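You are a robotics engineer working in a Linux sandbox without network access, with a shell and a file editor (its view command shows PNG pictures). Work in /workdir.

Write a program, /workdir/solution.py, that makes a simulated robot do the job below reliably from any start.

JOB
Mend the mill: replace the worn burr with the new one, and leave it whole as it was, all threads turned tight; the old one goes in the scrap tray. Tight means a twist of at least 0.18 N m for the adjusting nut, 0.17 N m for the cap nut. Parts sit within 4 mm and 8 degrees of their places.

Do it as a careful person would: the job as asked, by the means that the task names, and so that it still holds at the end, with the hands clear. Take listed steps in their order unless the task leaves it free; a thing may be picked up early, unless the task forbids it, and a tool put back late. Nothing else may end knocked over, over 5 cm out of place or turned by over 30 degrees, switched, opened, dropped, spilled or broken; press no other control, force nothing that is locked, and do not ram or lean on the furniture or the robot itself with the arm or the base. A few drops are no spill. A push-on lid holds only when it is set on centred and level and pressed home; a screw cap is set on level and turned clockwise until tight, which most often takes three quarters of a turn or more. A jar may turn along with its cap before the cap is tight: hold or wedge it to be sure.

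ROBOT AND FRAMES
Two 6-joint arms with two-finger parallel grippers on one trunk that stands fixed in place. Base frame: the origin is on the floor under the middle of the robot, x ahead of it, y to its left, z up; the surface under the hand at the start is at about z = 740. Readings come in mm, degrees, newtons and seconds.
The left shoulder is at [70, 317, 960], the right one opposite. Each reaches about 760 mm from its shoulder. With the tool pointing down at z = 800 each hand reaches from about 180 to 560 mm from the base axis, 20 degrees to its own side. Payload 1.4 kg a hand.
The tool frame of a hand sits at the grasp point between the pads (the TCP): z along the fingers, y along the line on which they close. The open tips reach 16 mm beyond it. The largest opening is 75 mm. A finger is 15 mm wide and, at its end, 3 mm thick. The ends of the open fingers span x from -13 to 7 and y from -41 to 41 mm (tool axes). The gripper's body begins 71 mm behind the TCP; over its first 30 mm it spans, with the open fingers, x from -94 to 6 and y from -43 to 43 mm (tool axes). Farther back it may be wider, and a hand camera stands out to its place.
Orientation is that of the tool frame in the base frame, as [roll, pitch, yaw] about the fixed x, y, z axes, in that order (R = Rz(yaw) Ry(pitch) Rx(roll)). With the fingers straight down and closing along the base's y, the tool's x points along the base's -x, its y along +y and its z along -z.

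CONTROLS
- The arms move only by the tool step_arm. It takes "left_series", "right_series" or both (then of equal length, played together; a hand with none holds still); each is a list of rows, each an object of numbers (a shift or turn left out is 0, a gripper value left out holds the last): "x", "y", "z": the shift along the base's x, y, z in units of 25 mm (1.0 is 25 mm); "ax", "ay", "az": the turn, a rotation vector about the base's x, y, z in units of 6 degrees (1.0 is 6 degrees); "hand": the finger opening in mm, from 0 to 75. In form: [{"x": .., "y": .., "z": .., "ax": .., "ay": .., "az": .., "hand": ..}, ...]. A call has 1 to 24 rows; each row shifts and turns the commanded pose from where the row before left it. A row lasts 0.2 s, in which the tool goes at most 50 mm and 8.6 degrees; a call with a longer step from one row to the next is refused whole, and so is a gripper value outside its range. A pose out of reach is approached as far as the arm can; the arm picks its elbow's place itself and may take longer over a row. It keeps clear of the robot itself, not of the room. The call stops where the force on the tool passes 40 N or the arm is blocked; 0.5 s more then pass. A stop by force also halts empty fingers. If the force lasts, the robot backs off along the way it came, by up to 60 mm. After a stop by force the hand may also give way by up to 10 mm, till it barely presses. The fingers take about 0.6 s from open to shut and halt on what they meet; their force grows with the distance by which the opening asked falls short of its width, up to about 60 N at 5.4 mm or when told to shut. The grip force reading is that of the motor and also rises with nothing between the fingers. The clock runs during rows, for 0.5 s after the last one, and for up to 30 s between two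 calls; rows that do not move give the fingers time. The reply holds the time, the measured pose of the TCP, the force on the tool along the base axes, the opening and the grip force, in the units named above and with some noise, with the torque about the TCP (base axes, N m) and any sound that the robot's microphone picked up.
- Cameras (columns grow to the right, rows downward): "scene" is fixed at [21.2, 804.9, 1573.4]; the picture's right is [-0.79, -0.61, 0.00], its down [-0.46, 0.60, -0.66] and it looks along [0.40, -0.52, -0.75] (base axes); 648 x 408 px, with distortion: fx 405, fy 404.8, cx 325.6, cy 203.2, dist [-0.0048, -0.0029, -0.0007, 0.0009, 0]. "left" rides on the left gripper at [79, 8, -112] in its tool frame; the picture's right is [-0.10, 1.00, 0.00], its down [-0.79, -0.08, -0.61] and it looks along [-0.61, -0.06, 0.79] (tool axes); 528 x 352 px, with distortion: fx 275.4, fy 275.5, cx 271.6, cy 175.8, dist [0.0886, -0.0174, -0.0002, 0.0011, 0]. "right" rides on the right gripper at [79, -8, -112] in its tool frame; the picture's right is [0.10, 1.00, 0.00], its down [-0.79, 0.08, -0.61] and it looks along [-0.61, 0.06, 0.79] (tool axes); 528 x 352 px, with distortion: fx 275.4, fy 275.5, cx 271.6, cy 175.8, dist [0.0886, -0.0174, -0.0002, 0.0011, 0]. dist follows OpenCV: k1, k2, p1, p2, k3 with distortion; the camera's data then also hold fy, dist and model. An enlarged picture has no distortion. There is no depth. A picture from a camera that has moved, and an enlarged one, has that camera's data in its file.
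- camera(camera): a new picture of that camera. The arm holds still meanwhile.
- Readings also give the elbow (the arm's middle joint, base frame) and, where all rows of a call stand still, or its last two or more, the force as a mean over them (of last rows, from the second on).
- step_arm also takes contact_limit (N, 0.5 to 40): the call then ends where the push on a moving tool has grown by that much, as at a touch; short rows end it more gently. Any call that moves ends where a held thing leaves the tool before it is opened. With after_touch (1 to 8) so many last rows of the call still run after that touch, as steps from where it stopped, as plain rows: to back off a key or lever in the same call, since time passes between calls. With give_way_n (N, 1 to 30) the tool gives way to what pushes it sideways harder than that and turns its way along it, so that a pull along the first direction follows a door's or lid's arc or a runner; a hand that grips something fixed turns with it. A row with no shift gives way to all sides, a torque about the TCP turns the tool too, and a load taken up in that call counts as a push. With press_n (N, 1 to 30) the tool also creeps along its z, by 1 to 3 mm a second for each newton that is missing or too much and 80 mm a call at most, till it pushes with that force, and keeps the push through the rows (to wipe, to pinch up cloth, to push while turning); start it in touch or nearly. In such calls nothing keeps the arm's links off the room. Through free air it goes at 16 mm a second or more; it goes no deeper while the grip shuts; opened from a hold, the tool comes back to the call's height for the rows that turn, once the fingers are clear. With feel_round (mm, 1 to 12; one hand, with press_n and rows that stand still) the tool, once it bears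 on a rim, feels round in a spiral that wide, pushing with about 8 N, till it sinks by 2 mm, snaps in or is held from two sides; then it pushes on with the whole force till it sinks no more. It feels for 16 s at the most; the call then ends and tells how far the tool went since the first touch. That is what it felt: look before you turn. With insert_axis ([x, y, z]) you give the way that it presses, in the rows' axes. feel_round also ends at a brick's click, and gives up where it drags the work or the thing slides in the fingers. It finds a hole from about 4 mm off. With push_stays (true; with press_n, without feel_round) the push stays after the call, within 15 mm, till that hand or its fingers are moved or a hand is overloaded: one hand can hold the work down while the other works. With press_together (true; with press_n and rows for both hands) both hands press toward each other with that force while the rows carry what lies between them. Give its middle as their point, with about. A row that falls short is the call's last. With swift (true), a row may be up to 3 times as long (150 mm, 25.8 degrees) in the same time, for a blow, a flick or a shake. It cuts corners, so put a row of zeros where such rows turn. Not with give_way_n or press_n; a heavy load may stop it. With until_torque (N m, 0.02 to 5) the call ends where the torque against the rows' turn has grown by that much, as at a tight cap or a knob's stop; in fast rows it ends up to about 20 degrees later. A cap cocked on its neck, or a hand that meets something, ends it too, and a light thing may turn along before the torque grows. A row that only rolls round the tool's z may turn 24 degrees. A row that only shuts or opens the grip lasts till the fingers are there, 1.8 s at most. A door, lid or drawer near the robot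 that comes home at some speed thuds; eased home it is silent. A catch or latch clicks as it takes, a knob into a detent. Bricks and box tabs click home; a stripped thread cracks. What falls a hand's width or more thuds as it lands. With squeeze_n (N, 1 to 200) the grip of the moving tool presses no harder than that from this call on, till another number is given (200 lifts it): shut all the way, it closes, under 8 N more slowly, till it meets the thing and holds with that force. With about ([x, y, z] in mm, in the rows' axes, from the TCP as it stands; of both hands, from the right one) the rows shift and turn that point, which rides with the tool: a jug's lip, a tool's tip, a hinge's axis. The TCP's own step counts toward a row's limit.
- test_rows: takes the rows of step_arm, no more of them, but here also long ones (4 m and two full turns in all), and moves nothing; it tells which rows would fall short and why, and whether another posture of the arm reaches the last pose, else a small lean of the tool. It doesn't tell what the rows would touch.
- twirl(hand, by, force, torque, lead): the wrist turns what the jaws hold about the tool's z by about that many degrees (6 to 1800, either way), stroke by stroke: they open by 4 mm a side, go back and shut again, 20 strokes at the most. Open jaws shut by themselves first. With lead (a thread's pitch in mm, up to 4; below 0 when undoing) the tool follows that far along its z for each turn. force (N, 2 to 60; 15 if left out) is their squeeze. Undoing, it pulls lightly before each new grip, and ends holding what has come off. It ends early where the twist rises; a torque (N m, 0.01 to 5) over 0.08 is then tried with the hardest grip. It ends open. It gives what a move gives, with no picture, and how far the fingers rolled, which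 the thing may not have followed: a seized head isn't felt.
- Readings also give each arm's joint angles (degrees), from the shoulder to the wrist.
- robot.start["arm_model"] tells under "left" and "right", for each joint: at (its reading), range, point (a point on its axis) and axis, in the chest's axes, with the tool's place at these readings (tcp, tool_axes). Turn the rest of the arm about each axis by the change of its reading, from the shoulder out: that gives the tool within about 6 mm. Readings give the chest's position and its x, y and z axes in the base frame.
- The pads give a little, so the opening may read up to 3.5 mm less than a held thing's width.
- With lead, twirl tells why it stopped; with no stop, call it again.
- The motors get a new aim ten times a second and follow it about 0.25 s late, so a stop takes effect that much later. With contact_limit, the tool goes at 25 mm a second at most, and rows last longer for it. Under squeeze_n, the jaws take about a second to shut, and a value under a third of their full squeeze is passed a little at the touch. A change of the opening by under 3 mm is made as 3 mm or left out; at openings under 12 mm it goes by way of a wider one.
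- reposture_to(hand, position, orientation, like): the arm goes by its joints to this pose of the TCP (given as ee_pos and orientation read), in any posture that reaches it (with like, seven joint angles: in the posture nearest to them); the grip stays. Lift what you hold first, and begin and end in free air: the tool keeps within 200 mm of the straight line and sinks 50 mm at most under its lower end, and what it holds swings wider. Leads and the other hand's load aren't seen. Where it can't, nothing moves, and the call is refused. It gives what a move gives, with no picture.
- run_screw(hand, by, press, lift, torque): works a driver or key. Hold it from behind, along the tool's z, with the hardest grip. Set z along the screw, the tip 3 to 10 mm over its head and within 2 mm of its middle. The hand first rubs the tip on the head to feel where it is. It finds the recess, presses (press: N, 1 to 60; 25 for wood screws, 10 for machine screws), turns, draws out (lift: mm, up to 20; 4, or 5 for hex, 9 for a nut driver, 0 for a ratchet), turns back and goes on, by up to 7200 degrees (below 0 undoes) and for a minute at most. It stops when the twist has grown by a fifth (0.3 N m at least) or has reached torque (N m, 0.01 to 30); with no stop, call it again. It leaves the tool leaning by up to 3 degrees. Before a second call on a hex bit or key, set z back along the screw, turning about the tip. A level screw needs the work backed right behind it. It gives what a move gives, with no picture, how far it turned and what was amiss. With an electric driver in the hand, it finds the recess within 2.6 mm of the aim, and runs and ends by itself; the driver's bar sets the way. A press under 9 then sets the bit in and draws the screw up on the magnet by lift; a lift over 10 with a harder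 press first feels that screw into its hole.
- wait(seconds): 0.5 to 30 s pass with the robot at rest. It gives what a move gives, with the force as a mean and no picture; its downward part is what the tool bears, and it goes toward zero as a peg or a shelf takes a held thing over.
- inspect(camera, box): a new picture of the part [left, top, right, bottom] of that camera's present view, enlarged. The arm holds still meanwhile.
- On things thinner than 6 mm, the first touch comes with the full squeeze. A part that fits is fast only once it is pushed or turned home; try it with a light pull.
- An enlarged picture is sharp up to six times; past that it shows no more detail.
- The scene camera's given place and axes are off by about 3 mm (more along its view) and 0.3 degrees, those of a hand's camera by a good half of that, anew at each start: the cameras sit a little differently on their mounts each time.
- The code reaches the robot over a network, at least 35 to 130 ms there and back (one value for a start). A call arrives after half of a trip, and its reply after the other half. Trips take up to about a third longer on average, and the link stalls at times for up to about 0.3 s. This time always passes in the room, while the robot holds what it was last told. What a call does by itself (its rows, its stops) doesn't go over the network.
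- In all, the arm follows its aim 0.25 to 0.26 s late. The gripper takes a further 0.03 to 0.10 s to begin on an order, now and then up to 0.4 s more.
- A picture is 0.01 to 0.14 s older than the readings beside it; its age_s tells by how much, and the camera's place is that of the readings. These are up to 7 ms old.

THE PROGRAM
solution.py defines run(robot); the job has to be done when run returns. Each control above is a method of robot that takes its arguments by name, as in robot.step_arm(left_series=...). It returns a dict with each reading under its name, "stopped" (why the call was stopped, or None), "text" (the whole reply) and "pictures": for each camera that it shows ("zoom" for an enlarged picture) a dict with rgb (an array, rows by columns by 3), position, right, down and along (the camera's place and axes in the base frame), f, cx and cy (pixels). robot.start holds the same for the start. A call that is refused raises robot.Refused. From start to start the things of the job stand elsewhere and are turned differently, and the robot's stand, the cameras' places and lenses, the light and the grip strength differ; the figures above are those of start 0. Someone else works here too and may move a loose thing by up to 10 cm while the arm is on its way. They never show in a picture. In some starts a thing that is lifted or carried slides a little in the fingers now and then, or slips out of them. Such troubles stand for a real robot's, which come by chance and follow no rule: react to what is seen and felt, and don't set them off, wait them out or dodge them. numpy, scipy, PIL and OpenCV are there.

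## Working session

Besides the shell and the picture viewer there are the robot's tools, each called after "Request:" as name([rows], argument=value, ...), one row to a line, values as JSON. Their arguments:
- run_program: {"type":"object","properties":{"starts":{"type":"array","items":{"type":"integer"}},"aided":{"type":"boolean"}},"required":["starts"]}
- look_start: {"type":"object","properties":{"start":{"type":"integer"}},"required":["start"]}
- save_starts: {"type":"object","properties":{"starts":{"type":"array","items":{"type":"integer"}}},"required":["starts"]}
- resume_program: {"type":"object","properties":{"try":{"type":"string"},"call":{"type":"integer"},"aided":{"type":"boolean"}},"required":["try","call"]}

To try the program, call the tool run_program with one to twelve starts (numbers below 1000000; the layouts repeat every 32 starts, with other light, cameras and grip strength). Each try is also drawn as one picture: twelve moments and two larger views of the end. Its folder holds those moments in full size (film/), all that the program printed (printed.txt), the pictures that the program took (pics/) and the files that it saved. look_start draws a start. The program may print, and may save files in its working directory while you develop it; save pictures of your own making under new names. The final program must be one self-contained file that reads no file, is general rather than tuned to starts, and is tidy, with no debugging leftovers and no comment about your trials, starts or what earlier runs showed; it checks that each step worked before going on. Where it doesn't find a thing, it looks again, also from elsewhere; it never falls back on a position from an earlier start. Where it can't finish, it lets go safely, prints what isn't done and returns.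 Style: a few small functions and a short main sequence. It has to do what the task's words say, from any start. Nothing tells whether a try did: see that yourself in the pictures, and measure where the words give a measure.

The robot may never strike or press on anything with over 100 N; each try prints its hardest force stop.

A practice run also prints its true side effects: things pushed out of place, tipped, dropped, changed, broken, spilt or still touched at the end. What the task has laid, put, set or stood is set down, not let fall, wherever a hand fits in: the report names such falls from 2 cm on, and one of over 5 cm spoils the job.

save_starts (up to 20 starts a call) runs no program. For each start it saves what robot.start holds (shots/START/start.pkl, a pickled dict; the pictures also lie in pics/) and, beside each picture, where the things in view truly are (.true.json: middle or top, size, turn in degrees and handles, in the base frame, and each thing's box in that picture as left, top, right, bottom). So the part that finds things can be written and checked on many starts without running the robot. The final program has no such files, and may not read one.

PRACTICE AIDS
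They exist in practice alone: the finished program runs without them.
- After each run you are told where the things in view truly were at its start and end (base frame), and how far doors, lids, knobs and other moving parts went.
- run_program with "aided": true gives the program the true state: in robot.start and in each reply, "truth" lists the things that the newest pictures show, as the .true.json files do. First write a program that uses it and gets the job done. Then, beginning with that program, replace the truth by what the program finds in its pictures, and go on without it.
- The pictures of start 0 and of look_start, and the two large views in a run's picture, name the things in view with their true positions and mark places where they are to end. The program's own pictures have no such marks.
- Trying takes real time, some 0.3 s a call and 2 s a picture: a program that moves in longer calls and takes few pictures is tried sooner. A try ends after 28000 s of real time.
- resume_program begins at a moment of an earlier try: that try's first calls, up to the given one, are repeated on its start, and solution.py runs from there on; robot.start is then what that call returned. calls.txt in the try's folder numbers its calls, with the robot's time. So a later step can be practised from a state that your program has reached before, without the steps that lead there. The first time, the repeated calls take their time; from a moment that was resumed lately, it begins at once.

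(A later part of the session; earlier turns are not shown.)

```bash
cd /workdir; wc -l dev/core.py solution.py; cat dev/mk.sh; sed -n 1,420p dev/core.py
```

```text
  1422 dev/core.py
  1420 solution.py
  2842 total
#!/bin/bash
# builds the self-contained solution from the draft
grep -v -E "^\s+self\.(last|maha) = " /workdir/dev/core.py > /workdir/solution.py; python3 -m pyflakes /workdir/solution.py 2>/dev/null; python3 -c "import ast;ast.parse(open('/workdir/solution.py').read())"; wc -l /workdir/solution.py
"""Replaces the worn burr of a coffee mill.

Things are found by fitting their shapes to the edges in the hand cameras' pictures. The mill is also the landmark
on which each arm learns how far its readings are off. Every step is checked by sight or by feel; after a setback
the part is looked for again, stood up if it fell over, and the step is repeated. Units are mm, degrees and N.
"""
from collections import namedtuple
from itertools import product

import cv2
import numpy as np
from numpy.linalg import inv, norm
from scipy.ndimage import binary_erosion, distance_transform_edt
from scipy.spatial import cKDTree
from scipy.spatial.transform import Rotation

UP = np.array([0, 0, 1.0])
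TABLE = 740.0
GRID = np.stack(np.meshgrid(np.arange(120, 800, 4), np.arange(-700, 760, 4), TABLE), -1)[:, :, 0]  # places on the table
PINCH = np.array([-0.5, 0, 12])  # where the fingertips take a part, in the tool frame
PLAY = 0.2  # degrees by which a joint's error changes from one pose to another
EYE = np.array([79, 7.6, -112.7])  # the left hand's camera, in the tool frame


class Trouble(Exception):
    """The job cannot go on."""


class Setback(Trouble):
    """A step did not work out, and is worth another go."""


# ---------------------------------------------------------------- geometry

def turn(vector):
    return cv2.Rodrigues(np.radians(np.array(vector, float)))[0]


def turn_of(R):
    return np.degrees(Rotation.from_matrix(R).as_rotvec())


def frame(place=(0, 0, 0), R=np.eye(3)):
    T = np.eye(4)
    T[:3, :3], T[:3, 3] = R, place
    return T


def apply(T, points):
    return np.asarray(points, float) @ T[:3, :3].T + T[:3, 3]


def unit(v):
    return v / np.maximum(norm(v, axis=-1, keepdims=True), 1e-9)


def difference(A, B):
    """The shift and the turn that take pose B to pose A."""
    return np.r_[A[:3, 3] - B[:3, 3], turn_of(A[:3, :3] @ B[:3, :3].T)]


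def raised(T, height):
    return frame(height * UP) @ T


def wrap(angle):
    return (angle + 180) % 360 - 180


def yaw_of(T):
    return np.degrees(np.arctan2(T[1, 0], T[0, 0]))


def upright(place, yaw):
    return frame(place, turn(yaw * UP))


def turned(T, by, about):
    """The pose turned round the vertical through a point."""
    return upright(about, by) @ frame(-about) @ T


def circle(point, radius):
    return point + np.array([turn(angle * UP) @ [radius, 0, 0] for angle in range(0, 360, 10)])


def between(A, B, count):
    """Poses of the hand that take its fingertips straight from A to B."""
    start = A @ frame(PINCH)
    return [frame(start[:3, 3] + w[:3], turn(w[3:]) @ start[:3, :3]) @ frame(-PINCH)
            for w in np.linspace(0, difference(B @ frame(PINCH), start), count + 1)[1:]]


def pinch(point, heading, lean):
    """The hand's pose with its fingertips at a point, leaning ahead from straight down."""
    R = turn(heading * UP) @ turn([0, 180 - lean, 0])
    return frame(point - R @ PINCH, R)


def lean_of(hand):
    return np.degrees(np.arcsin(-hand[2, 0]))


# ---------------------------------------------------------------- shapes

def line(a, b, gap):
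    count = max(2, int(norm(b - a) / gap))
    return a + np.linspace(0.08, 0.92, count)[:, None] * (b - a), np.tile(unit(b - a), (count, 1))


class Lathe:
    """A turned body. Its section runs counter-clockwise through corners (radius, z, rounding);
    a corner given without a rounding shows no edge."""

    def __init__(self, *corners, at=(0, 0, 0)):
        self.at, self.corners = np.array(at, float), np.array([c[:2] for c in corners], float)
        self.foot = self.corners[:, 1].min()
        normals = unit(np.roll(self.corners, -1, 0) - self.corners)[:, ::-1] * [1, -1]
        self.rings, section = [], []
        for corner, before, after in zip(corners, np.roll(normals, 1, 0), normals):
            rounding = sum(corner[2:])
            centre = corner[:2] - rounding * (before + after) / (1 + before @ after)
            section += [centre + rounding * unit(n) for n in np.linspace(before, after, 5)]
            if corner[2:]:
                self.rings.append((centre, rounding, unit(before + after), unit(before + after) @ after))
        section = np.int32((np.array(section) - [0, self.foot]) * 10 + [0.5, 5.5])
        solid = cv2.fillPoly(np.zeros(section.max(0)[::-1] + 5, np.uint8), [section], 1)
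        self.solid = cv2.erode(solid, np.ones((5, 5))) > 0

    def holds(self, points):
        x, y, z = np.moveaxis(points - self.at, -1, 0)
        rows, columns = self.solid.shape
        return self.solid[np.int32(np.clip((z - self.foot) * 10 + 5.5, 0, rows - 1)),
                          np.int32(np.minimum(np.hypot(x, y) * 10 + 0.5, columns - 1))]

    def edges(self, eye, gap):
        eye = eye - self.at
        for (r, z), rounding, middle, spread in self.rings:
            a = np.linspace(0, 2 * np.pi, max(12, int(2 * np.pi * r / gap)), endpoint=False)
            out = np.c_[np.cos(a), np.sin(a), 0 * a]
            n = unit(np.c_[eye[2] - z + 0 * a, r - out @ eye])
            n *= np.sign(n @ middle)[:, None]
            rim = n @ middle > spread
            n[~rim] = middle
            points = self.at + out * (r + rounding * n[:, :1]) + UP * (z + rounding * n[:, 1:])
            shows = rim | (rounding < 0.7)
            yield points[shows], np.cross(UP, out)[shows]
        for (r0, z0), (r1, z1) in zip(self.corners, self.corners[1:]):
            if z1 - z0 >= 3:
                c = (r0 + (r1 - r0) / (z1 - z0) * (eye[2] - z0)) / np.hypot(*eye[:2])
                for side in (1, -1) if abs(c) < 0.9 else ():
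                    a = np.arctan2(eye[1], eye[0]) + side * np.arccos(c)
                    out = np.array([np.cos(a), np.sin(a), 0])
                    yield line(self.at + r0 * out + z0 * UP, self.at + r1 * out + z1 * UP, gap)


class Block:
    """A box with rounded edges."""

    def __init__(self, low, high, rounding):
        self.at, self.rounding = np.add(high, low) / 2, rounding
        self.half = np.subtract(high, low) / 2 - rounding

    def holds(self, points):
        return norm(np.maximum(np.abs(points - self.at) - self.half + 0.15, 0), axis=-1) <= self.rounding

    def edges(self, eye, gap):
        for k in np.flatnonzero(self.half > 8):
            along, u, v = np.roll(np.eye(3), -k, 0)
            for a, b in ((u, v), (u, -v), (-u, v), (-u, -v)):
                corner = self.at + (a + b) * self.half
                n = unit(np.cross(along, eye - corner))
                if (n @ a) * (n @ b) >= 0:
                    corner = corner + self.rounding * n * np.sign(n @ (a + b))
                    yield line(corner - along * self.half, corner + along * self.half, gap)


class Rim(Block):
    """The upper edge of a box that is open at the top."""

    def holds(self, points):
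        return super().holds(points) & (np.abs(points - self.at) > self.half - 4)[..., :2].any(-1)


class Gripper:
    """The fingers at some opening, as their own camera sees them; swollen by a margin in what they hide."""
    OUTLINE = np.array([(5.4, 16.1, -30), (5.4, 8, -11.4), (5.4, 3.1, 15.8), (5.4, 0.3, 15.8), (-8.1, 0.3, 15.8),
                        (-36.2, 0.3, -25)])

    def __init__(self, opening, margin=0.8):
        self.half, self.margin = opening / 2, margin

    def holds(self, points):
        x, y, z, m = points[..., 0], np.abs(points[..., 1]) - self.half, points[..., 2], self.margin
        thickness = np.interp(z, (-50, -11.4, 15.8), (26, 8, 3.1))
        finger = (z < 15.8 + m) & (x < 5.4 + m) & (x > 0.69 * z - 19 - m) & (y > -m) & (y < thickness + m)
        return finger | ((z < -55) & (x < 10))

    def edges(self, eye, gap):
        for side in (1, -1):
            path = (self.OUTLINE + [0, self.half, 0]) * [1, side, 1]
            yield from (line(a, b, gap) for a, b in zip(path, path[1:]))


class Placed:
    """Shapes at a pose. Unless shown, they only hide what lies behind them."""

    def __init__(self, shapes, pose, shown=False):
        self.shapes, self.pose, self.shown = shapes, pose, shown

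    def holds(self, points):
        local = apply(inv(self.pose), points)
        return np.any([shape.holds(local) for shape in self.shapes], 0)

    def edges(self, eye, gap):
        for shape in self.shapes if self.shown else ():
            for points, along in shape.edges(apply(inv(self.pose), eye), gap):
                yield apply(self.pose, points), along @ self.pose[:3, :3].T


def skin_of(shapes):
    """Points all over the surface of some shapes."""
    lattice = np.moveaxis(np.mgrid[-100.5:101:3, -100.5:101:3, 3:166:3], 0, -1)
    inside = np.any([shape.holds(lattice) for shape in shapes], 0)
    return lattice[inside & ~binary_erosion(inside)]


class Thing:
    """Something to find or to handle. Its pose is that of the middle of its foot.

    radius, middle: its size and half its height;  period: the turn that leaves it alike;
    colour, dark: its patch, and whether that is darker than the table (None if that depends on the light);
    seat, mouth: the heights in the mill of its place, and of the start of its thread;
    hold, width, squeeze: how high, how wide and how hard it is pinched."""

    def __init__(self, name, shapes, radius, middle, colour='other', period=0, dark=None, seat=0, mouth=0, pitch=0,
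                 hold=0, width=0, squeeze=30):
        self.name, self.shapes, self.radius, self.middle = name, shapes, radius, middle * UP
        self.colour, self.period, self.dark = colour, period, dark
        self.seat, self.mouth, self.pitch = seat, mouth or seat, pitch
        self.hold, self.width, self.squeeze = hold * UP, width, squeeze
        self.skin, self.forms = skin_of(shapes), [self]

    def may_lie(self, point, width, height, roll, yaw=0):
        """Adds a form in which it may come to rest after a fall: turned by yaw, then rolled over,
        with the point at which it is that wide so high above the table."""
        pose = frame(height * UP, turn([0, roll, 0])) @ upright((0, 0, 0), yaw) @ frame(np.negative(point))
        self.forms.append(Thing(f'fallen {self.name}', [Placed(self.shapes, pose, True)], self.radius, min(height, 12),
                                period=360 * (roll < 180), hold=max(height, 11), width=width, squeeze=self.squeeze))


MILL = Thing('mill', [
    Block((-68.1, -68.1, 1.3), (68.1, 68.1, 12.3), 0.6), Block((-53.5, -53.5, 5), (53.5, 53.5, 69), 1),
    Block((-59.9, -59.9, 67), (59.9, 59.9, 75.3), 2.5),
    Lathe((16, 76), (30, 76), (30, 92), (46, 107), (49.05, 107.2, 1), (49.05, 110, 1), (45, 110), (26, 93), (16, 93)),
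    Lathe((0, 110), (5, 110), (5, 123, 0), (4, 124), (4, 151, 0), (3, 152), (3, 164, 0), (2, 165, 0), (0, 165))],
    75, 60, 'brown', 90)
KNOBS = [Block((-73, -8, 24), (73, 8, 40), 1), Block((-8, -73, 24), (8, 73, 40), 1)]  # the drawer's, on any side
MILL.skin = skin_of(MILL.shapes + KNOBS)
TRAY = Thing('scrap tray', [Rim((-65, -50, 19), (65, 50, 22), 1.4)], 48, 15, 'red', 180)
BURR = [Lathe((5.5, 0), (15, 0, 0.3), (15, 2.5), (9.3, 15.3), (9, 15.8), (9, 25.8, 1), (5.5, 25.8, 0))]
NEW = Thing('new burr', BURR, 15, 11, dark=False, seat=78, hold=22, width=18, squeeze=25)
WORN = Thing('worn burr', BURR, 15, 11, dark=True, seat=78, hold=22, width=18, squeeze=25)
SPACER = Thing('spacer', [Lathe((5.5, 0), (9, 0, 0.9), (9, 9, 0.9), (5.5, 9, 1))],
               10, 5, dark=True, seat=104, hold=6.3, width=18, squeeze=25)
NUT = Thing('adjusting nut', [Lathe((5.5, 0), (16.1, 0.4, 0), (16.1, 8.5), (16, 8.8), (16, 10, 0.8), (5.5, 10, 0))],
            16, 5, seat=113, mouth=122, pitch=1.5, hold=6.3, width=32)
COVER = Thing('cover', [Lathe((4.6, 0), (48, 0), (49, 1.3, 0), (22.05, 19.1, 0), (11.05, 19.1, 0), (11.05, 30.8, 0.9),
                              (4.6, 30.8, 0))], 45, 10, seat=110, hold=26, width=22)
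CRANK = Thing('crank', [
    Lathe((4.5, 0), (10, 0, 0.8), (10, 12, 0.8), (4.5, 12, 0)), Block((8, -5.9, 6.7), (86, 5.9, 11), 0.8),
    Lathe((0, 6), (8.8, 6), (8.8, 11), (7.5, 12), (12.85, 24.3, 10), (12.85, 34.4, 10), (8.5, 40.8, 2), (0, 40.8),
          at=(86, 0, 0))], 12, 6, period=360, dark=True, seat=141, hold=7, width=20, squeeze=50)
CAP = Thing('cap nut', [Lathe((0, 12), (3.2, 12), (3.2, 1), (4.3, 0, 0), (12, 0.2, 0), (12, 13, 0), (9.05, 16.8, 0),
                              (4, 19.2, 0), (0, 19.5))], 13, 10, seat=153, mouth=159, pitch=1, hold=9.3, width=24)
TIP = 165  # the height of the shaft's end
KNOB = np.array([86, 0, 30])  # on the crank
SAG = frame(1.5 * UP, turn([0, 10, 0]))  # how the crank hangs on the shaft without the cap nut
for burr in (NEW, WORN):
    burr.may_lie(2 * UP, 30, 14.6, 104)
    burr.may_lie(2 * UP, 30, 23.8, 180)
SPACER.may_lie(4.5 * UP, 18, 9, 90)
NUT.may_lie(5 * UP, 32, 16.1, 90)
CAP.may_lie(7 * UP, 24, 12, 90)
for roll in (128, 154, 180):
    CAP.may_lie(6 * UP, 24, 13.6, roll)
CRANK.may_lie(KNOB, 26, 12.9, 77, 90)
CRANK.may_lie(KNOB, 26, 12.9, 77, -90)


# ---------------------------------------------------------------- seeing

Fit = namedtuple('Fit', 'pose quality count change spread')


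class View:
    """A picture and the pose of the camera that took it. Its screens are placed shapes that hide things."""

    def __init__(self, picture, correction=np.eye(4)):
        axes = Rotation.from_matrix(np.array([picture['right'], picture['down'], picture['along']]).T).as_matrix()
        self.picture, self.screens = picture, []
        self.pose = correction @ frame(picture['position'], axes)
        self.rgb = cv2.GaussianBlur(picture['rgb'].astype(np.float32), (0, 0), 0.8)
        self.tone = self.rgb @ np.float32([[0.33, 2, -0.5], [0.33, -2, -0.5], [0.33, 0, 1]])
        self.size = np.array(self.rgb.shape[1::-1])

    def pixels(self, points):
        p, c = self.picture, apply(inv(self.pose), points)
        x, y = np.moveaxis(c[..., :2] / np.maximum(c[..., 2:], 1), -1, 0)
        k1, k2, p1, p2, _ = p.get('dist', np.zeros(5))
        r = np.minimum(x * x + y * y, 2)
        g = 1 + r * (k1 + r * k2)
        x, y = x * g + 2 * p1 * x * y + p2 * (r + 2 * x * x), y * g + p1 * (r + 2 * y * y) + 2 * p2 * x * y
        return np.stack([p['f'] * x + p['cx'], p.get('fy', p['f']) * y + p['cy']], -1)

    def shows(self, points, screens=()):
        pixels = self.pixels(points)
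        seen = ((pixels > 3) & (pixels < self.size - 4)).all(-1)
        sight = (self.pose[:3, 3] - points[seen])[:, None]
        length = norm(sight, axis=-1, keepdims=True)
        near_points, near_camera = np.geomspace(0.6, 150, 44)[:, None], np.arange(90, 160, 4)[:, None]
        steps = np.concatenate([near_points / length, 1 - near_camera / length], 1)
        rays = points[seen][:, None] + sight * np.clip(steps, 0.6 / length, 1)
        seen[seen] = ~Placed([*self.screens, *screens], np.eye(4)).holds(rays).any(-1)
        return seen

    def masks(self):
        """Where the picture shows the green table top, something else, the mill's brown and the tray's red."""
        red, green, blue = np.moveaxis(self.rgb / (self.rgb.sum(-1, keepdims=True) + 15), -1, 0)
        greenness = (2 * green - red - blue) * (green > red)
        bare = greenness > 0.72 * np.median(np.r_[0.1, greenness[greenness > 0.07]])
        tray = red - green > 0.25
        return {'bare': bare, 'other': ~bare & ~tray, 'brown': (red - green > 0.06) & (green > 0.22), 'red': tray}

    def is_dark(self, point):
        """Whether what shows at a point is darker than the table."""
        near = sample(self.tone, self.pixels(point + np.mgrid[-4:5:2, -4:5:2, :1].reshape(3, -1).T)[None])
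        return np.median(near[..., 0]) < 0.8 * np.median(np.r_[0, self.tone[self.masks()['bare'], 0]])

    def clutter(self, body, screens):
        """The share of the table just round a body that shows neither table nor tray, where no screen hides it."""
        eye, places = self.pose[:3, 3], GRID.reshape(-1, 3)
        behind = eye + (body - eye) * (TABLE - eye[2]) / (body - eye)[:, 2:]
        gaps = cKDTree(behind).query(places, distance_upper_bound=11)[0]
        ring = places[(5 < gaps) & (gaps < 11)]
        ring = self.pixels(ring[self.shows(ring, screens)])
        return share(self.masks()['other'], ring) if len(ring) > 8 else 1

    def blobs(self, colour, height, radius, known):
        """Places on the table with a patch of that colour and size, beside the known points; the clearest first."""
        centres, covered = GRID + height * UP, np.zeros(self.size[::-1], np.uint8)
        covered[tuple(np.int32(np.clip(self.pixels(known), 0, self.size - 1)).T[::-1])] = 1
        pixels, depth = self.pixels(centres), apply(inv(self.pose), centres)[..., 2:]
        mask = np.float32(self.masks()[colour] & (cv2.dilate(covered, np.ones((7, 7))) == 0))
        size = radius * self.picture['f'] / np.maximum(depth, 1)
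        score = sum(weight * sample(mask, pixels + size * scale * np.array([np.cos(a), np.sin(a)])) / 12
                    for scale, weight in ((0.3, 0.4), (0.7, 0.6), (1.7, -1)) for a in np.radians(range(0, 360, 30)))
        score = cv2.blur(score * ((pixels > 0) & (pixels < self.size)).all(-1), (3, 3))
        places = []
        while score.max() > 0.35 and len(places) < 8:
            places.append(GRID.reshape(-1, 3)[score.argmax()])
            score[norm(GRID - places[-1], axis=-1) < 3 * radius] = 0
        return places

    def outline(self, shapes, T):
        """The edge points of the shapes that show at pose T, and the edges' normals in the picture."""
        eye = apply(inv(T), self.pose[:3, 3])
        edges = [edge for shape in shapes for edge in shape.edges(eye, 3.5 * norm(eye) / self.picture['f'])]
        points, along = map(np.vstack, zip(*edges))
        seen = self.shows(apply(T, points), [Placed(shapes, T)])
        points, along = points[seen], along[seen]
        apart = np.unique(self.pixels(apply(T, points)) // 2.4, axis=0, return_index=True)[1]
        points, along = points[apart], along[apart]
        tangents = unit(self.pixels(apply(T, points + 0.1 * along)) - self.pixels(apply(T, points)))
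        return points, tangents[:, ::-1] * [1, -1]

    def nearest_edges(self, pixels, normals, span):
        """How far along each normal the picture has an edge, and how clear that edge is (0 to 1)."""
        d = np.arange(-span - 1, span + 1.1, 0.5)
        n = normals[:, None]
        at = pixels[:, None] + n * d[:, None]
        step = sum(sample(self.tone, at + 0.8 * n + beside) - sample(self.tone, at - 0.8 * n + beside)
                   for beside in np.multiply.outer((-1.5, 0, 1.5), n[..., ::-1] * [1, -1]))
        g = norm(step, axis=-1) / 3 / (sample(self.tone, at)[..., 0].mean(1, keepdims=True) + 25)
        peaks = (g[:, 1:-1] >= g[:, :-2]) & (g[:, 1:-1] > g[:, 2:])
        best = np.argmax(peaks * g[:, 1:-1] * np.exp(-(d[1:-1] / span) ** 2), 1) + 1
        a, b, c = (g[np.arange(len(g)), best + k] for k in (-1, 0, 1))
        offsets = d[best] + np.clip((a - c) / np.minimum(a - 2 * b + c, -1e-6), -2, 2) / 4
        return offsets, peaks.any(1) * b * b / (b * b + 0.01)

    def best_shift(self, pixels, normals, reach):
        """The shift, up to reach pixels, that lays the most outline points on edges that run their way."""
        stride = max(1, reach / 18)
        tone = cv2.GaussianBlur(self.tone, (0, 0), stride / 2)
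        light = 80 * (cv2.blur(tone[..., 0], (7, 7))[..., None] + 25) / stride
        steps = np.arange(-reach, reach + 0.1, stride)
        shifts = np.stack(np.meshgrid(steps, steps), -1).reshape(-1, 2)
        gx, gy = (sample(cv2.Sobel(tone, -1, k, 1 - k, ksize=5) / light, pixels + shifts[:, None]) for k in (1, 0))
        nx, ny = normals[:, :1], normals[:, 1:]
        match = np.maximum(norm(gx * nx + gy * ny, axis=-1) - norm(gx * ny - gy * nx, axis=-1), 0)
        return shifts[np.argmax((match / (match + 0.08)).mean(1))]

    def fit(self, shapes, guess, spread, pivot=(0, 0, 0), reach=0, change=np.zeros(6)):
        """Moves the shapes from a guessed pose, up to reach mm off, onto the picture's edges.
        Spread is the guess's covariance: shifts and turns about the pivot, in the shapes' own axes."""
        def pose(change):
            return guess @ frame(pivot + change[:3], turn(change[3:])) @ frame(np.negative(pivot))

        trust, reach = inv(spread), reach * self.picture['f'] / norm(apply(guess, pivot) - self.pose[:3, 3])
        for spans in ([0] * int(reach > 0), [20, 14] * int(len(shapes) > 3), [10, 8, 6], [4, 3, 2], [2, 1.5, 1.5]):
            points, normals = self.outline(shapes, pose(change))
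            if len(points) < 15:
                return Fit(guess, 0, 0, np.zeros(6), spread)
            pixels = self.pixels(apply(pose(change), points))
            J = np.array([((self.pixels(apply(pose(change + e / 100), points)) - pixels) * normals).sum(1) * 100
                          for e in np.eye(6)]).T
            for span in spans:
                pixels = self.pixels(apply(pose(change), points))
                if span:
                    (offsets, clear), scale = self.nearest_edges(pixels, normals, span), max(0.5, span / 3)
```

```bash
cd /workdir; sed -n 420,900p dev/core.py
```

```text
                    (offsets, clear), scale = self.nearest_edges(pixels, normals, span), max(0.5, span / 3)
                else:
                    offsets, clear, scale = normals @ self.best_shift(pixels, normals, reach), np.ones(len(J)), 2
                step = np.zeros(6)
                for width in scale * np.array([3, 1.5, 1, 1, 1]):
                    weights = clear / (1 + ((offsets - J @ step) / width) ** 2) * min(1, 40 / len(J)) * 4
                    after = inv(J.T @ (weights[:, None] * J) + trust)
                    step = after @ (J.T @ (weights * offsets) - trust @ change)
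                change = change + step
        on_edge = (clear > 0.25) & (np.abs(offsets - J @ step) < 1.2)
        self.last = dict(u=pixels, ok=on_edge)
        return Fit(pose(change), on_edge.mean(), on_edge.sum(), change, after)

    def recognise(self, shapes, guesses, spread, pivot, reach):
        """The best fit from several guesses."""
        best = max((self.fit(shapes, guess, spread, pivot, reach) for guess in guesses), key=merit)
        return max(best, self.fit(shapes, best.pose, spread, pivot), key=merit)

    def refine(self, shapes, guess, spread, pivot, reach):
        """The fit from one guess; if that is poor, the best from several guesses around it."""
        best = self.fit(shapes, guess, spread, pivot, reach)
        for start in np.random.default_rng(0).multivariate_normal(np.zeros(6), spread, 5):
            if best.quality < 0.74 and best.count:
                best = max(best, self.fit(shapes, guess, spread, pivot, reach, start), key=merit)
        return best


def merit(fit):
    return fit.quality * min(fit.count / 40, 1)


def sample(image, pixels):
    x, y = np.moveaxis(np.float32(pixels), -1, 0)
    return cv2.remap(image, x, y, cv2.INTER_LINEAR, borderMode=cv2.BORDER_REPLICATE)


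def share(mask, pixels):
    return sample(np.float32(mask), pixels[None]).mean()


def give(shift, tilt, yaw=None):
    """A covariance of poses from their likely errors in mm and degrees."""
    return np.diag(np.square([*np.broadcast_to(shift, 3), tilt, tilt, tilt if yaw is None else yaw]))


# ---------------------------------------------------------------- the arm

def series(rows, opening=None):
    """Rows of shifts (mm) and turns (degrees) in the form that the robot takes."""
    keys, grip = ('x', 'y', 'z', 'ax', 'ay', 'az'), {} if opening is None else {'hand': float(opening)}
    return [dict(zip(keys, (row / np.repeat([25, 6], 3)).tolist()), **grip) for row in rows]


class Arm:
    """One arm. It learns from its camera how far its readings are off, and moves by true poses."""
    JOINTS = [0, 1, 3, 4, 5, 6]

    def __init__(self, robot, side):
        self.robot, self.side, self.sign = robot, side, 1 if side == 'left' else -1
        self.bias = np.zeros(3)
        self.note(robot.start)
        self.wide = View(robot.start['pictures'][side], inv(self.read))
        eye = EYE * [1, self.sign, 1]
        self.bias, self.wide.pose[:3, 3] = self.read[:3, :3] @ (self.wide.pose[:3, 3] - eye), eye
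        self.note(robot.start)
        model, chest = robot.start['arm_model'][side], np.array(robot.start['chest position'])
        self.zero, self.range, points, axes = (np.array(model[key])[self.JOINTS]
                                               for key in ('at', 'range', 'point', 'axis'))
        self.points, self.axes = points + chest, unit(axes)
        self.tool = frame(model['tcp'] + chest, Rotation.from_matrix(np.transpose(model['tool_axes'])).as_matrix())
        # The errors: joint offsets, joint play, and shifts of the base and of the tool.
        self.errors, self.spread = np.zeros(18), np.diag(np.square([3.0] * 6 + [PLAY] * 6 + [25, 25, 4, 4, 4, 4]))
        self.mount, self.calibrated = np.eye(4), False

    def __getitem__(self, name):
        return np.array(self.reading[f'{self.side}_{name}'])

    def note(self, reading):
        self.reading = reading
        axes = Rotation.from_euler('xyz', self['orientation'], degrees=True).as_matrix()
        self.read = frame(self['ee_pos'] + self.bias, axes)

    def chain(self, joints, errors):
        """The hand's pose at these joint readings, and how it shifts and turns with each joint."""
        T, points, axes = frame(errors[12:15]), [], []
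        for point, axis, angle in zip(self.points, self.axes, joints - self.zero + errors[:6] + errors[6:12]):
            points.append(apply(T, point))
            axes.append(T[:3, :3] @ axis)
            R = turn(axis * angle)
            T = T @ frame(point - R @ point, R)
        T = T @ self.tool @ frame(errors[15:])
        return T, np.c_[np.radians(np.cross(axes, T[:3, 3] - points)), axes].T

    def solve(self, pose, joints, errors):
        """The joint readings for a pose, found from those given; None where it is out of reach."""
        for _ in range(25):
            T, J = self.chain(joints, errors)
            miss = difference(pose, T)
            if norm(miss) < 0.02:
                return joints
            step = np.linalg.solve(J.T @ J + 0.002 * np.eye(6), J.T @ miss)
            joints = joints + step * min(1, 25 / np.abs(step).max())
        return None

    def joints(self):
        rough = self['joint angles'][self.JOINTS]
        T, J = self.chain(rough, np.zeros(18))
        return rough + np.linalg.solve(J.T @ J + 0.002 * np.eye(6), J.T @ difference(self.read, T))

    def pose(self):
        return self.chain(self.joints(), self.errors)[0]

    def call(self, control, **arguments):
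        try:
            self.note(getattr(self.robot, control)(**arguments))
        except self.robot.Refused as refusal:
            raise Setback(str(refusal)) from refusal
        return self.reading

    def play(self, rows, opening=None, **options):
        """Runs rows of shifts (mm) and turns (degrees); tells why they stopped, if they did."""
        for k in range(0, len(rows), 24):
            if self.call('step_arm', **{f'{self.side}_series': series(rows[k:k + 24], opening)}, **options)['stopped']:
                return self.reading['stopped']

    def rows(self, poses):
        """One row for each true pose."""
        joints, aims = self.joints(), [self.read]
        for pose in poses:
            joints = self.solve(pose, joints, self.errors)
            if joints is None:
                raise Setback(f'the {self.side} arm cannot reach {pose[:3, 3].round()}')
            aims.append(self.chain(joints, np.zeros(18))[0])
        return [difference(b, a) for a, b in zip(aims, aims[1:])]

    def go(self, pose, speed=40, within=None, **options):
        """Goes straight to a true pose, at so many mm a row. With within, it corrects till it is that near,
        or till the fingers bear on something."""
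        lag = np.zeros(6)
        for attempt in range(7 if within else 1):
            now, read = self.pose(), self.read
            shift, angle = norm(difference(pose @ frame(PINCH), now @ frame(PINCH)).reshape(2, 3), axis=1)
            if attempt and max(shift, angle) < within:
                break
            rows = np.array(self.rows(between(now, pose, int(max(shift / speed, angle / 7)) + 1)))
            rows *= 0.8 if attempt else 1
            stopped = self.play(rows, **options)
            if stopped:
                raise Setback(stopped)
            lag[:3] += (rows.sum(0) - difference(self.read, read))[:3]
            if within and lag[2] < -12:
                self.play([-lag / 2] * 2)
                break

    def rise(self, height, speed):
        """Goes straight up by that much, or as far as the arm gets."""
        for pose in (raised(self.pose(), gain) for gain in np.arange(height, 0, -5)):
            if self.solve(pose, self.joints(), self.errors) is not None:
                return self.go(pose, speed)

    def circle(self, by, about, rise=0, **options):
        """Turns the hand round the vertical through a point; tells how far it got, and whether it was stopped."""
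        start, count = self.pose(), int(abs(by) / 7) + 1
        stopped = self.play(self.rows(raised(turned(start, by * k / count, about), rise * k / count)
                                      for k in range(1, count + 1)), **options)
        return difference(self.pose(), start)[5], stopped

    def bearing(self, point):
        x, y, _ = point - self.points[0] - self.errors[12:15]
        return np.degrees(np.arctan2(y, x))

    def distance(self, points):
        return norm((points - self.points[0] - self.errors[12:15])[..., :2], axis=-1)

    def reaches(self, pose):
        joints = self.solve(pose, np.r_[-self.bearing(pose[:3, 3]), self.zero[1:]], self.errors)
        return joints is not None and (self.range[:, 0] + 3 < joints).all() and (joints < self.range[:, 1] - 3).all() \
            and joints[2] + min(self.errors[2], 0) > 40

    def spares_robot(self, poses):
        """Whether the hand can go through these poses without meeting the robot itself."""
        reply = self.robot.test_rows(**{f'{self.side}_series': series(self.rows(poses))})
        return not reply.get(f'{self.side} hand would fall short')

    def above(self, pose):
        """The pose at travelling height, tipped ahead and drawn in as far as the reach demands."""
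        tipped = pose @ frame(PINCH, turn([0, min(lean_of(pose) - 5, 0), 0])) @ frame(-PINCH)
        high = raised(tipped, max(TABLE + 225 - apply(pose, PINCH)[2], 0))
        inward = turn(self.bearing(pose[:3, 3]) * UP) @ [-1, 0, 0]
        return next(filter(self.reaches, (frame(back * inward) @ high for back in range(0, 400, 15))), high)

    def travel(self, pose, opening=None):
        self.go(self.above(self.pose()))
        self.go(self.above(pose), opening=opening)
        self.go(pose, 25)

    def overlook(self, point, back, aside, lean):
        """A high pose from which the hand's camera looks down on a point."""
        heading = self.bearing(point) + aside
        return self.above(pinch(point + turn(heading * UP) @ [-back, 0, 0], heading, lean))

    def lookout(self, radius, bearing):
        """A high pose from which the hand's camera sees much of the table."""
        place = self.points[0] * [1, 1, 0] + turn(self.sign * bearing * UP) @ [radius, 0, TABLE + 260]
        return pinch(place, self.sign * bearing, radius / 11 - 16)

    def grip(self, opening, squeeze=30):
        self.play([np.zeros(6)], opening, squeeze_n=squeeze)

    def look(self, point=None, radius=0):
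        """A picture from the hand's camera; with a point, enlarged to that radius around it."""
        if point is None:
            picture = self.robot.camera(camera=self.side)['pictures'][self.side]
        else:
            point = apply(inv(self.pose() @ self.mount), point)
            size = radius * self.wide.picture['f'] / norm(point - self.wide.pose[:3, 3])
            half = np.array([1.5, 1]) * np.clip(size, 30, 170)
            middle = np.clip(self.wide.pixels(point), half, self.wide.size - half)
            box = np.int32(np.r_[middle - half, middle + half]).tolist()
            picture = self.robot.inspect(camera=self.side, box=box)['pictures']['zoom']
        view = View(picture)
        self.read = view.pose @ inv(self.wide.pose)
        view.pose = self.pose() @ self.mount @ self.wide.pose
        view.screens.append(Placed([Gripper(self['gripper_width'])], self.pose()))
        return view

    def find_mount(self, view):
        """Corrects the camera's place on the hand by where the fingers show."""
        fit = view.fit([Gripper(self['gripper_width'], -1)], np.eye(4), give(2.5, 0.1), reach=5)
        if fit.quality > 0.8:
            self.mount = inv(fit.pose)
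        return fit.quality > 0.8

    def calibrate(self, view, shapes, T, pivot=(0, 0, 130)):
        """Corrects the arm's errors by where the view shows shapes that are known to be at pose T."""
        spread = self.spread.copy()
        spread[6:12], spread[:, 6:12] = 0, 0
        spread[6:12, 6:12] = np.eye(6) * PLAY ** 2
        hand, J = self.chain(self.joints(), self.errors)
        H = np.hstack([J, J, np.eye(6, 3), np.eye(6, 3) @ hand[:3, :3]])
        H[:3] += np.radians(np.cross(H[3:].T, apply(T, pivot) - hand[:3, 3])).T
        H = -np.kron(np.eye(2), T[:3, :3].T) @ H
        far = norm(apply(T, pivot) - view.pose[:3, 3]) > 230
        expected = H @ spread @ H.T + (give(3, 1) if far else give(0.2, 0.03))
        fit = view.refine(shapes, T, expected, pivot, min(45, 3 * np.sqrt(expected.diagonal().max())))
        if fit.quality < 0.62 or fit.count < (110 if far else 35):
            return False
        self.maha = np.sqrt(fit.change @ inv(expected) @ fit.change)
        gain = spread @ H.T @ inv(expected)
        play, self.errors[6:12] = self.errors[6:12].copy(), 0
        self.errors += gain @ (fit.change + H[:, 6:12] @ play)
        self.spread = spread - gain @ (expected - fit.spread) @ gain.T
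        self.calibrated = True
        return True


# ---------------------------------------------------------------- the job

LOOKOUTS = [(260, -20), (260, -50), (260, 12), (260, 45), (170, 0), (170, -40),
            (390, -35), (390, -10), (390, -55), (390, 20)]  # from a shoulder: radius and bearing
REST = (260, 45)
LEANS = (15, 20, 10, 25, 5, 30, 0, 35, 40, 44, 48, 51, -10, -20, -30)
ROOMY, TIGHT = (20, 13), (12, 8, 5, 3, 1.5)  # margins between the hand and what it must not touch
TIPPINGS = ((0, -30, 42), (180, 42, -30))  # the hand's heading on a fallen part, its lean before and after
UNDER = {SPACER: WORN, CRANK: COVER}  # parts of about one width, which a low pinch takes together
SPAN = 50  # half of a turning stroke, in degrees
BODY = np.array([(82, 0, -120, 22), (40, 0, -120, 12), (-44, 0, -115, 40), (-44, 0, -180, 60), (-44, 0, -240, 48),
                 *product((-74, -44, -14), (-21, 21), [-80], [24])])  # balls that enclose the hand: x, y, z, radius
BLADE = np.array([(6, 23, -88), (6, 23, -45), (6, 8, -11), (6, 3, 16), (-8, 3, 16), (-28, 7, -4), (-47, 14, -25),
                  (-67, 20, -39), (-94, 23, -47), (-94, 23, -88)])  # round a finger: x, thickness, z


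def grasp_on(part, heading, lean):
    """The hand's pose on an upright part, high enough for the fingertips' corners to clear the table."""
    hand = pinch(part.hold, heading, lean)
    return raised(hand, max(1 - apply(hand, Gripper.OUTLINE)[:, 2].min(), 0))


def clears(obstacles, hands, width, margin):
    """Whether the hand, holding something that wide or opened round it, keeps off the obstacles at all these poses."""
    x, thickness, z = np.vstack([line(a, b, 3.5)[0] for a, b in zip(BLADE, BLADE[1:])]).T
    fingers = np.vstack([np.c_[x, side * (width / 2 + outward * (thickness + 7)), z]
                         for side in (1, -1) for outward in (0, 0.5, 1)])
    return all(np.isinf(obstacles.query(apply(hand, fingers), distance_upper_bound=margin)[0]).all()
               and (obstacles.query(apply(hand, BODY[:, :3]))[0] > BODY[:, 3] + margin).all() for hand in hands)


class Job:
    """What is known of the table, and the steps of the work."""

    def __init__(self, robot):
        self.arms = [Arm(robot, side) for side in ('left', 'right')]
        self.arm = self.arms[0]  # the one in use
        self.loose = {}  # the poses of the things on the table
        self.stack = {part: frame(part.seat * UP) for part in (WORN, SPACER, NUT, COVER, CRANK, CAP)}  # on the mill
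        self.held = {}  # in the hand
        self.bare = np.zeros(GRID.shape[:2], bool)
        self.crank_yaw = None  # on the mill, as it was found
        self.drag = 0  # the torque that the joints' friction shows while a nut runs freely
        self.variant = 0  # changes with each setback, so that the next go differs a little

    def pose(self, thing):
        if thing in self.held:
            return self.arm.pose() @ self.held[thing]
        return self.loose[MILL] @ self.stack[thing] if thing in self.stack else self.loose[thing]

    def note(self, thing, pose, where):
        """Keeps a thing's pose among the loose, the stacked or the held."""
        for poses in (self.loose, self.stack, self.held):
            poses.pop(thing, None)
        base = self.loose[MILL] if where is self.stack else self.arm.pose() if where is self.held else np.eye(4)
        where[thing] = inv(base) @ pose

    def others(self, *things):
        known = [*self.loose, *self.held, *(self.stack if MILL in self.loose else ())]
        return [other for other in known if other not in things]

    def form(self, thing):
        """The thing itself, or the form in which it lies after a fall."""
        return next((form for form in thing.forms if form in self.others()), thing)

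    def use(self, arm):
        if arm is not self.arm:
            self.arm.travel(self.arm.lookout(*REST))
            self.arm = arm

    # ------------------------------------------------------------ finding things

    def screens(self, *things):
        return [Placed(other.shapes, self.pose(other)) for other in self.others(*things)]

    def look(self, point, radius, *things):
        """An enlarged view of some things, screened by all the others."""
        view = self.arm.look(point, radius)
        view.screens += self.screens(*things)
        return view

    def mill_shapes(self, with_cover=True):
        return MILL.shapes + [Placed(part.shapes, pose, with_cover and part is COVER)
                              for part, pose in self.stack.items()]

    def sight_mill(self, with_cover=True):
        """Calibrates the arm on the mill, if that shows where it should. The cover, which has some play
        on the shaft, counts as a landmark either in the first or in the second attempt."""
        point = apply(self.loose[MILL], 110 * UP)
        radius = 45 + 0.15 * norm(point - apply(self.arm.pose(), EYE)) + 35 * (COVER in self.held)
        view = self.look(point, radius, MILL, *self.stack)
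        return any(self.arm.calibrate(view, self.mill_shapes(shown), self.loose[MILL])
                   for shown in (with_cover, not with_cover))

    def visit_mill(self):
        """Calibrates the arm from above the mill; tells whether that worked."""
        for back, aside in ((70, 0), (90, 20), (90, -20), (120, 0)):
            self.arm.travel(self.arm.overlook(self.axis(CRANK.seat), back, aside, 15), 75)
            if self.sight_mill():
                return True
        return False

    def skins(self, *things):
        """Points all over what is known, but for these things."""
        return np.vstack([np.empty((0, 3))] + [apply(self.pose(other), other.skin) for other in self.others(*things)])

    def spot(self, thing, wide, best=0.65):
        """The form and the pose of a thing that shows on the table in a wide view, if its fit is better than best."""
        hidden, small, spotted = [thing, *self.stack] if thing is MILL else thing.forms, thing.colour == 'other', None
        spread = give((20, 20, 4), 0.5, 10) if self.arm.calibrated else give(25, 4, 10)
        known = self.skins(*hidden) if small else np.empty((0, 3))
        for place in wide.blobs(thing.colour, thing.middle[2], thing.radius, known):
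            middle = place + thing.middle
            if best > 0.82 or (small and not wide.shows(middle[None])[0]) or thing.dark == (not wide.is_dark(middle)):
                continue
            radius = 12 + max(1.8 * thing.radius, thing.skin[:, 0].max())
            view = self.look(middle, radius, *hidden)
            screens, view.screens = view.screens, [] if small else view.screens
            for form in thing.forms:
                guesses = [upright(place, yaw) for yaw in range(0, form.period or 1, 12)]
                fit = view.recognise(self.mill_shapes() if thing is MILL else form.shapes, guesses, spread, form.middle,
                                     6 + 0.5 * thing.radius)
                if fit.quality > best + 0.03 * (form is not thing) and fit.count > min(35 + 1.5 * thing.radius, 115):
                    eye = view.pose[:3, 3]
                    sight = apply(fit.pose, form.middle) - eye
                    depth = (TABLE + form.middle[2] - eye[2]) / sight[2] if self.arm.calibrated else 1
                    pose = upright(eye + depth * sight - form.middle, yaw_of(fit.pose))
                    if not small or view.clutter(apply(pose, form.skin), screens) < 0.34:
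                        best, spotted = fit.quality, (form, pose)
        return spotted

    def get_bearings(self):
        """Calibrates the arm on the mill, from a lookout and then from near by. The first arm places the mill."""
        arm, first = self.arm, MILL not in self.loose
        for lookout in LOOKOUTS:
            arm.travel(arm.lookout(*lookout), 0)
            spotted = self.spot(MILL, arm.look(), 0.65 if first else 0.56)
            if spotted:
                self.loose.setdefault(MILL, raised(spotted[1], TABLE - spotted[1][2, 3]))
                arm.errors[12:14] = (self.loose[MILL] - spotted[1])[:2, 3]
                self.sight_mill()
                if self.visit_mill() or arm.calibrated:
                    return
                arm.errors[12:14] = 0
                if first:
                    del self.loose[MILL]

    def scan(self, things, least=0.65):
        """Notes the bare table in view, and those of the things that show; returns the others."""
        self.sight_mill()
        wide = self.arm.look()
        bare = cv2.copyMakeBorder(np.float32(wide.masks()['bare'])[1:-1, 1:-1], 1, 1, 1, 1, cv2.BORDER_CONSTANT)
        self.bare |= sample(bare, wide.pixels(GRID)) > 0.5
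        spotted = {thing: self.spot(thing, wide, least) for thing in things}
        for thing, (form, pose) in filter(lambda pair: pair[1], spotted.items()):
            before = self.loose.pop(self.form(thing), pose)
            quarters = round((yaw_of(before) - yaw_of(pose)) / 90) * (thing is MILL)
            self.loose[form] = turned(pose, 90 * quarters, pose[:3, 3])
            self.stack.pop(thing, None)
        return [thing for thing in things if not spotted[thing]]

    def search(self, thing):
        """Looks for a thing from above where it was last, then from one lookout after another: first for a clear
        sight of it, then for any. Tells whether it showed."""
        last = self.loose.get(self.form(thing), self.loose[MILL])[:3, 3]
        lookouts = [(arm, arm.lookout(*lookout)) for arm in self.arms for lookout in LOOKOUTS]
        lookouts.sort(key=lambda pair: norm(apply(pair[1], (-120, 0, 260)) - last) + 150 * (pair[0] is not self.arm))
        for least, (arm, pose) in product((0.73, 0.6), [(self.arm, self.arm.overlook(last, 70, 0, 5)), *lookouts]):
            self.use(arm)
            arm.travel(pose, 0)
            if not self.scan([thing], least):
                return True
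        return False

    def find(self, thing):
        if not self.search(thing):
            raise Trouble(f'the {thing.name} is nowhere to be seen')

    def survey(self):
        """Finds the mill, the new burr, the tray and the free room; the arm nearer to the mill will work on it."""
        missing = [NEW, TRAY]
        for arm in self.arms:
            arm.find_mount(arm.wide)
            arm.travel(arm.lookout(*REST), 0)
        for arm in self.arms * 2:
            if not arm.calibrated:
                self.use(arm)
                self.get_bearings()
                for lookout in LOOKOUTS[:4] * arm.calibrated:
                    arm.travel(arm.lookout(*lookout), 0)
                    missing = self.scan(missing)
        if MILL not in self.loose:
            raise Trouble('the mill is nowhere to be seen')
        self.arms = sorted((arm for arm in self.arms if arm.calibrated), key=lambda arm: arm.distance(self.axis(0)))
        for thing in missing:
            self.find(thing)
        self.use(self.arms[0])

    def shows_on_mill(self, part):
        """Looks down on the mill; tells whether a part is on its shaft, and notes which way the crank points."""
        if not self.visit_mill():
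            return False
        if part is not CRANK:
            return self.measure(part, 3, needed=False) is not None
        hub, hanging = self.axis(CRANK.seat), np.eye(4) if CAP in self.stack else SAG
        guesses = [upright(hub, guess) @ hanging for guess in range(0, 360, 10)]
        fit = self.look(hub, 115, CRANK).recognise(CRANK.shapes, guesses, give(1, 3, 8), CRANK.middle, 0)
        if fit.quality > 0.65:
            self.note(CRANK, fit.pose, self.stack)
        return fit.quality > 0.65

    def crank_error(self, yaw):
        """The turn from where the crank is seen to point on the mill, to that yaw."""
        if not any(self.shows_on_mill(CRANK) for _ in range(3)):
            raise Setback('the crank does not show on the mill')
        return wrap(yaw - yaw_of(self.pose(CRANK)))

    def crank_home(self):
        return yaw_of(self.loose[MILL]) + self.crank_yaw

    def measure(self, part, doubt, needed=True):
        """Takes a close look at a part that should be within so many mm of its noted pose.
        Tells how far off it was, or None if it does not show and need not."""
        pose, on_mill = self.pose(part), part in self.stack
        if on_mill and not self.sight_mill(part is not COVER):
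```

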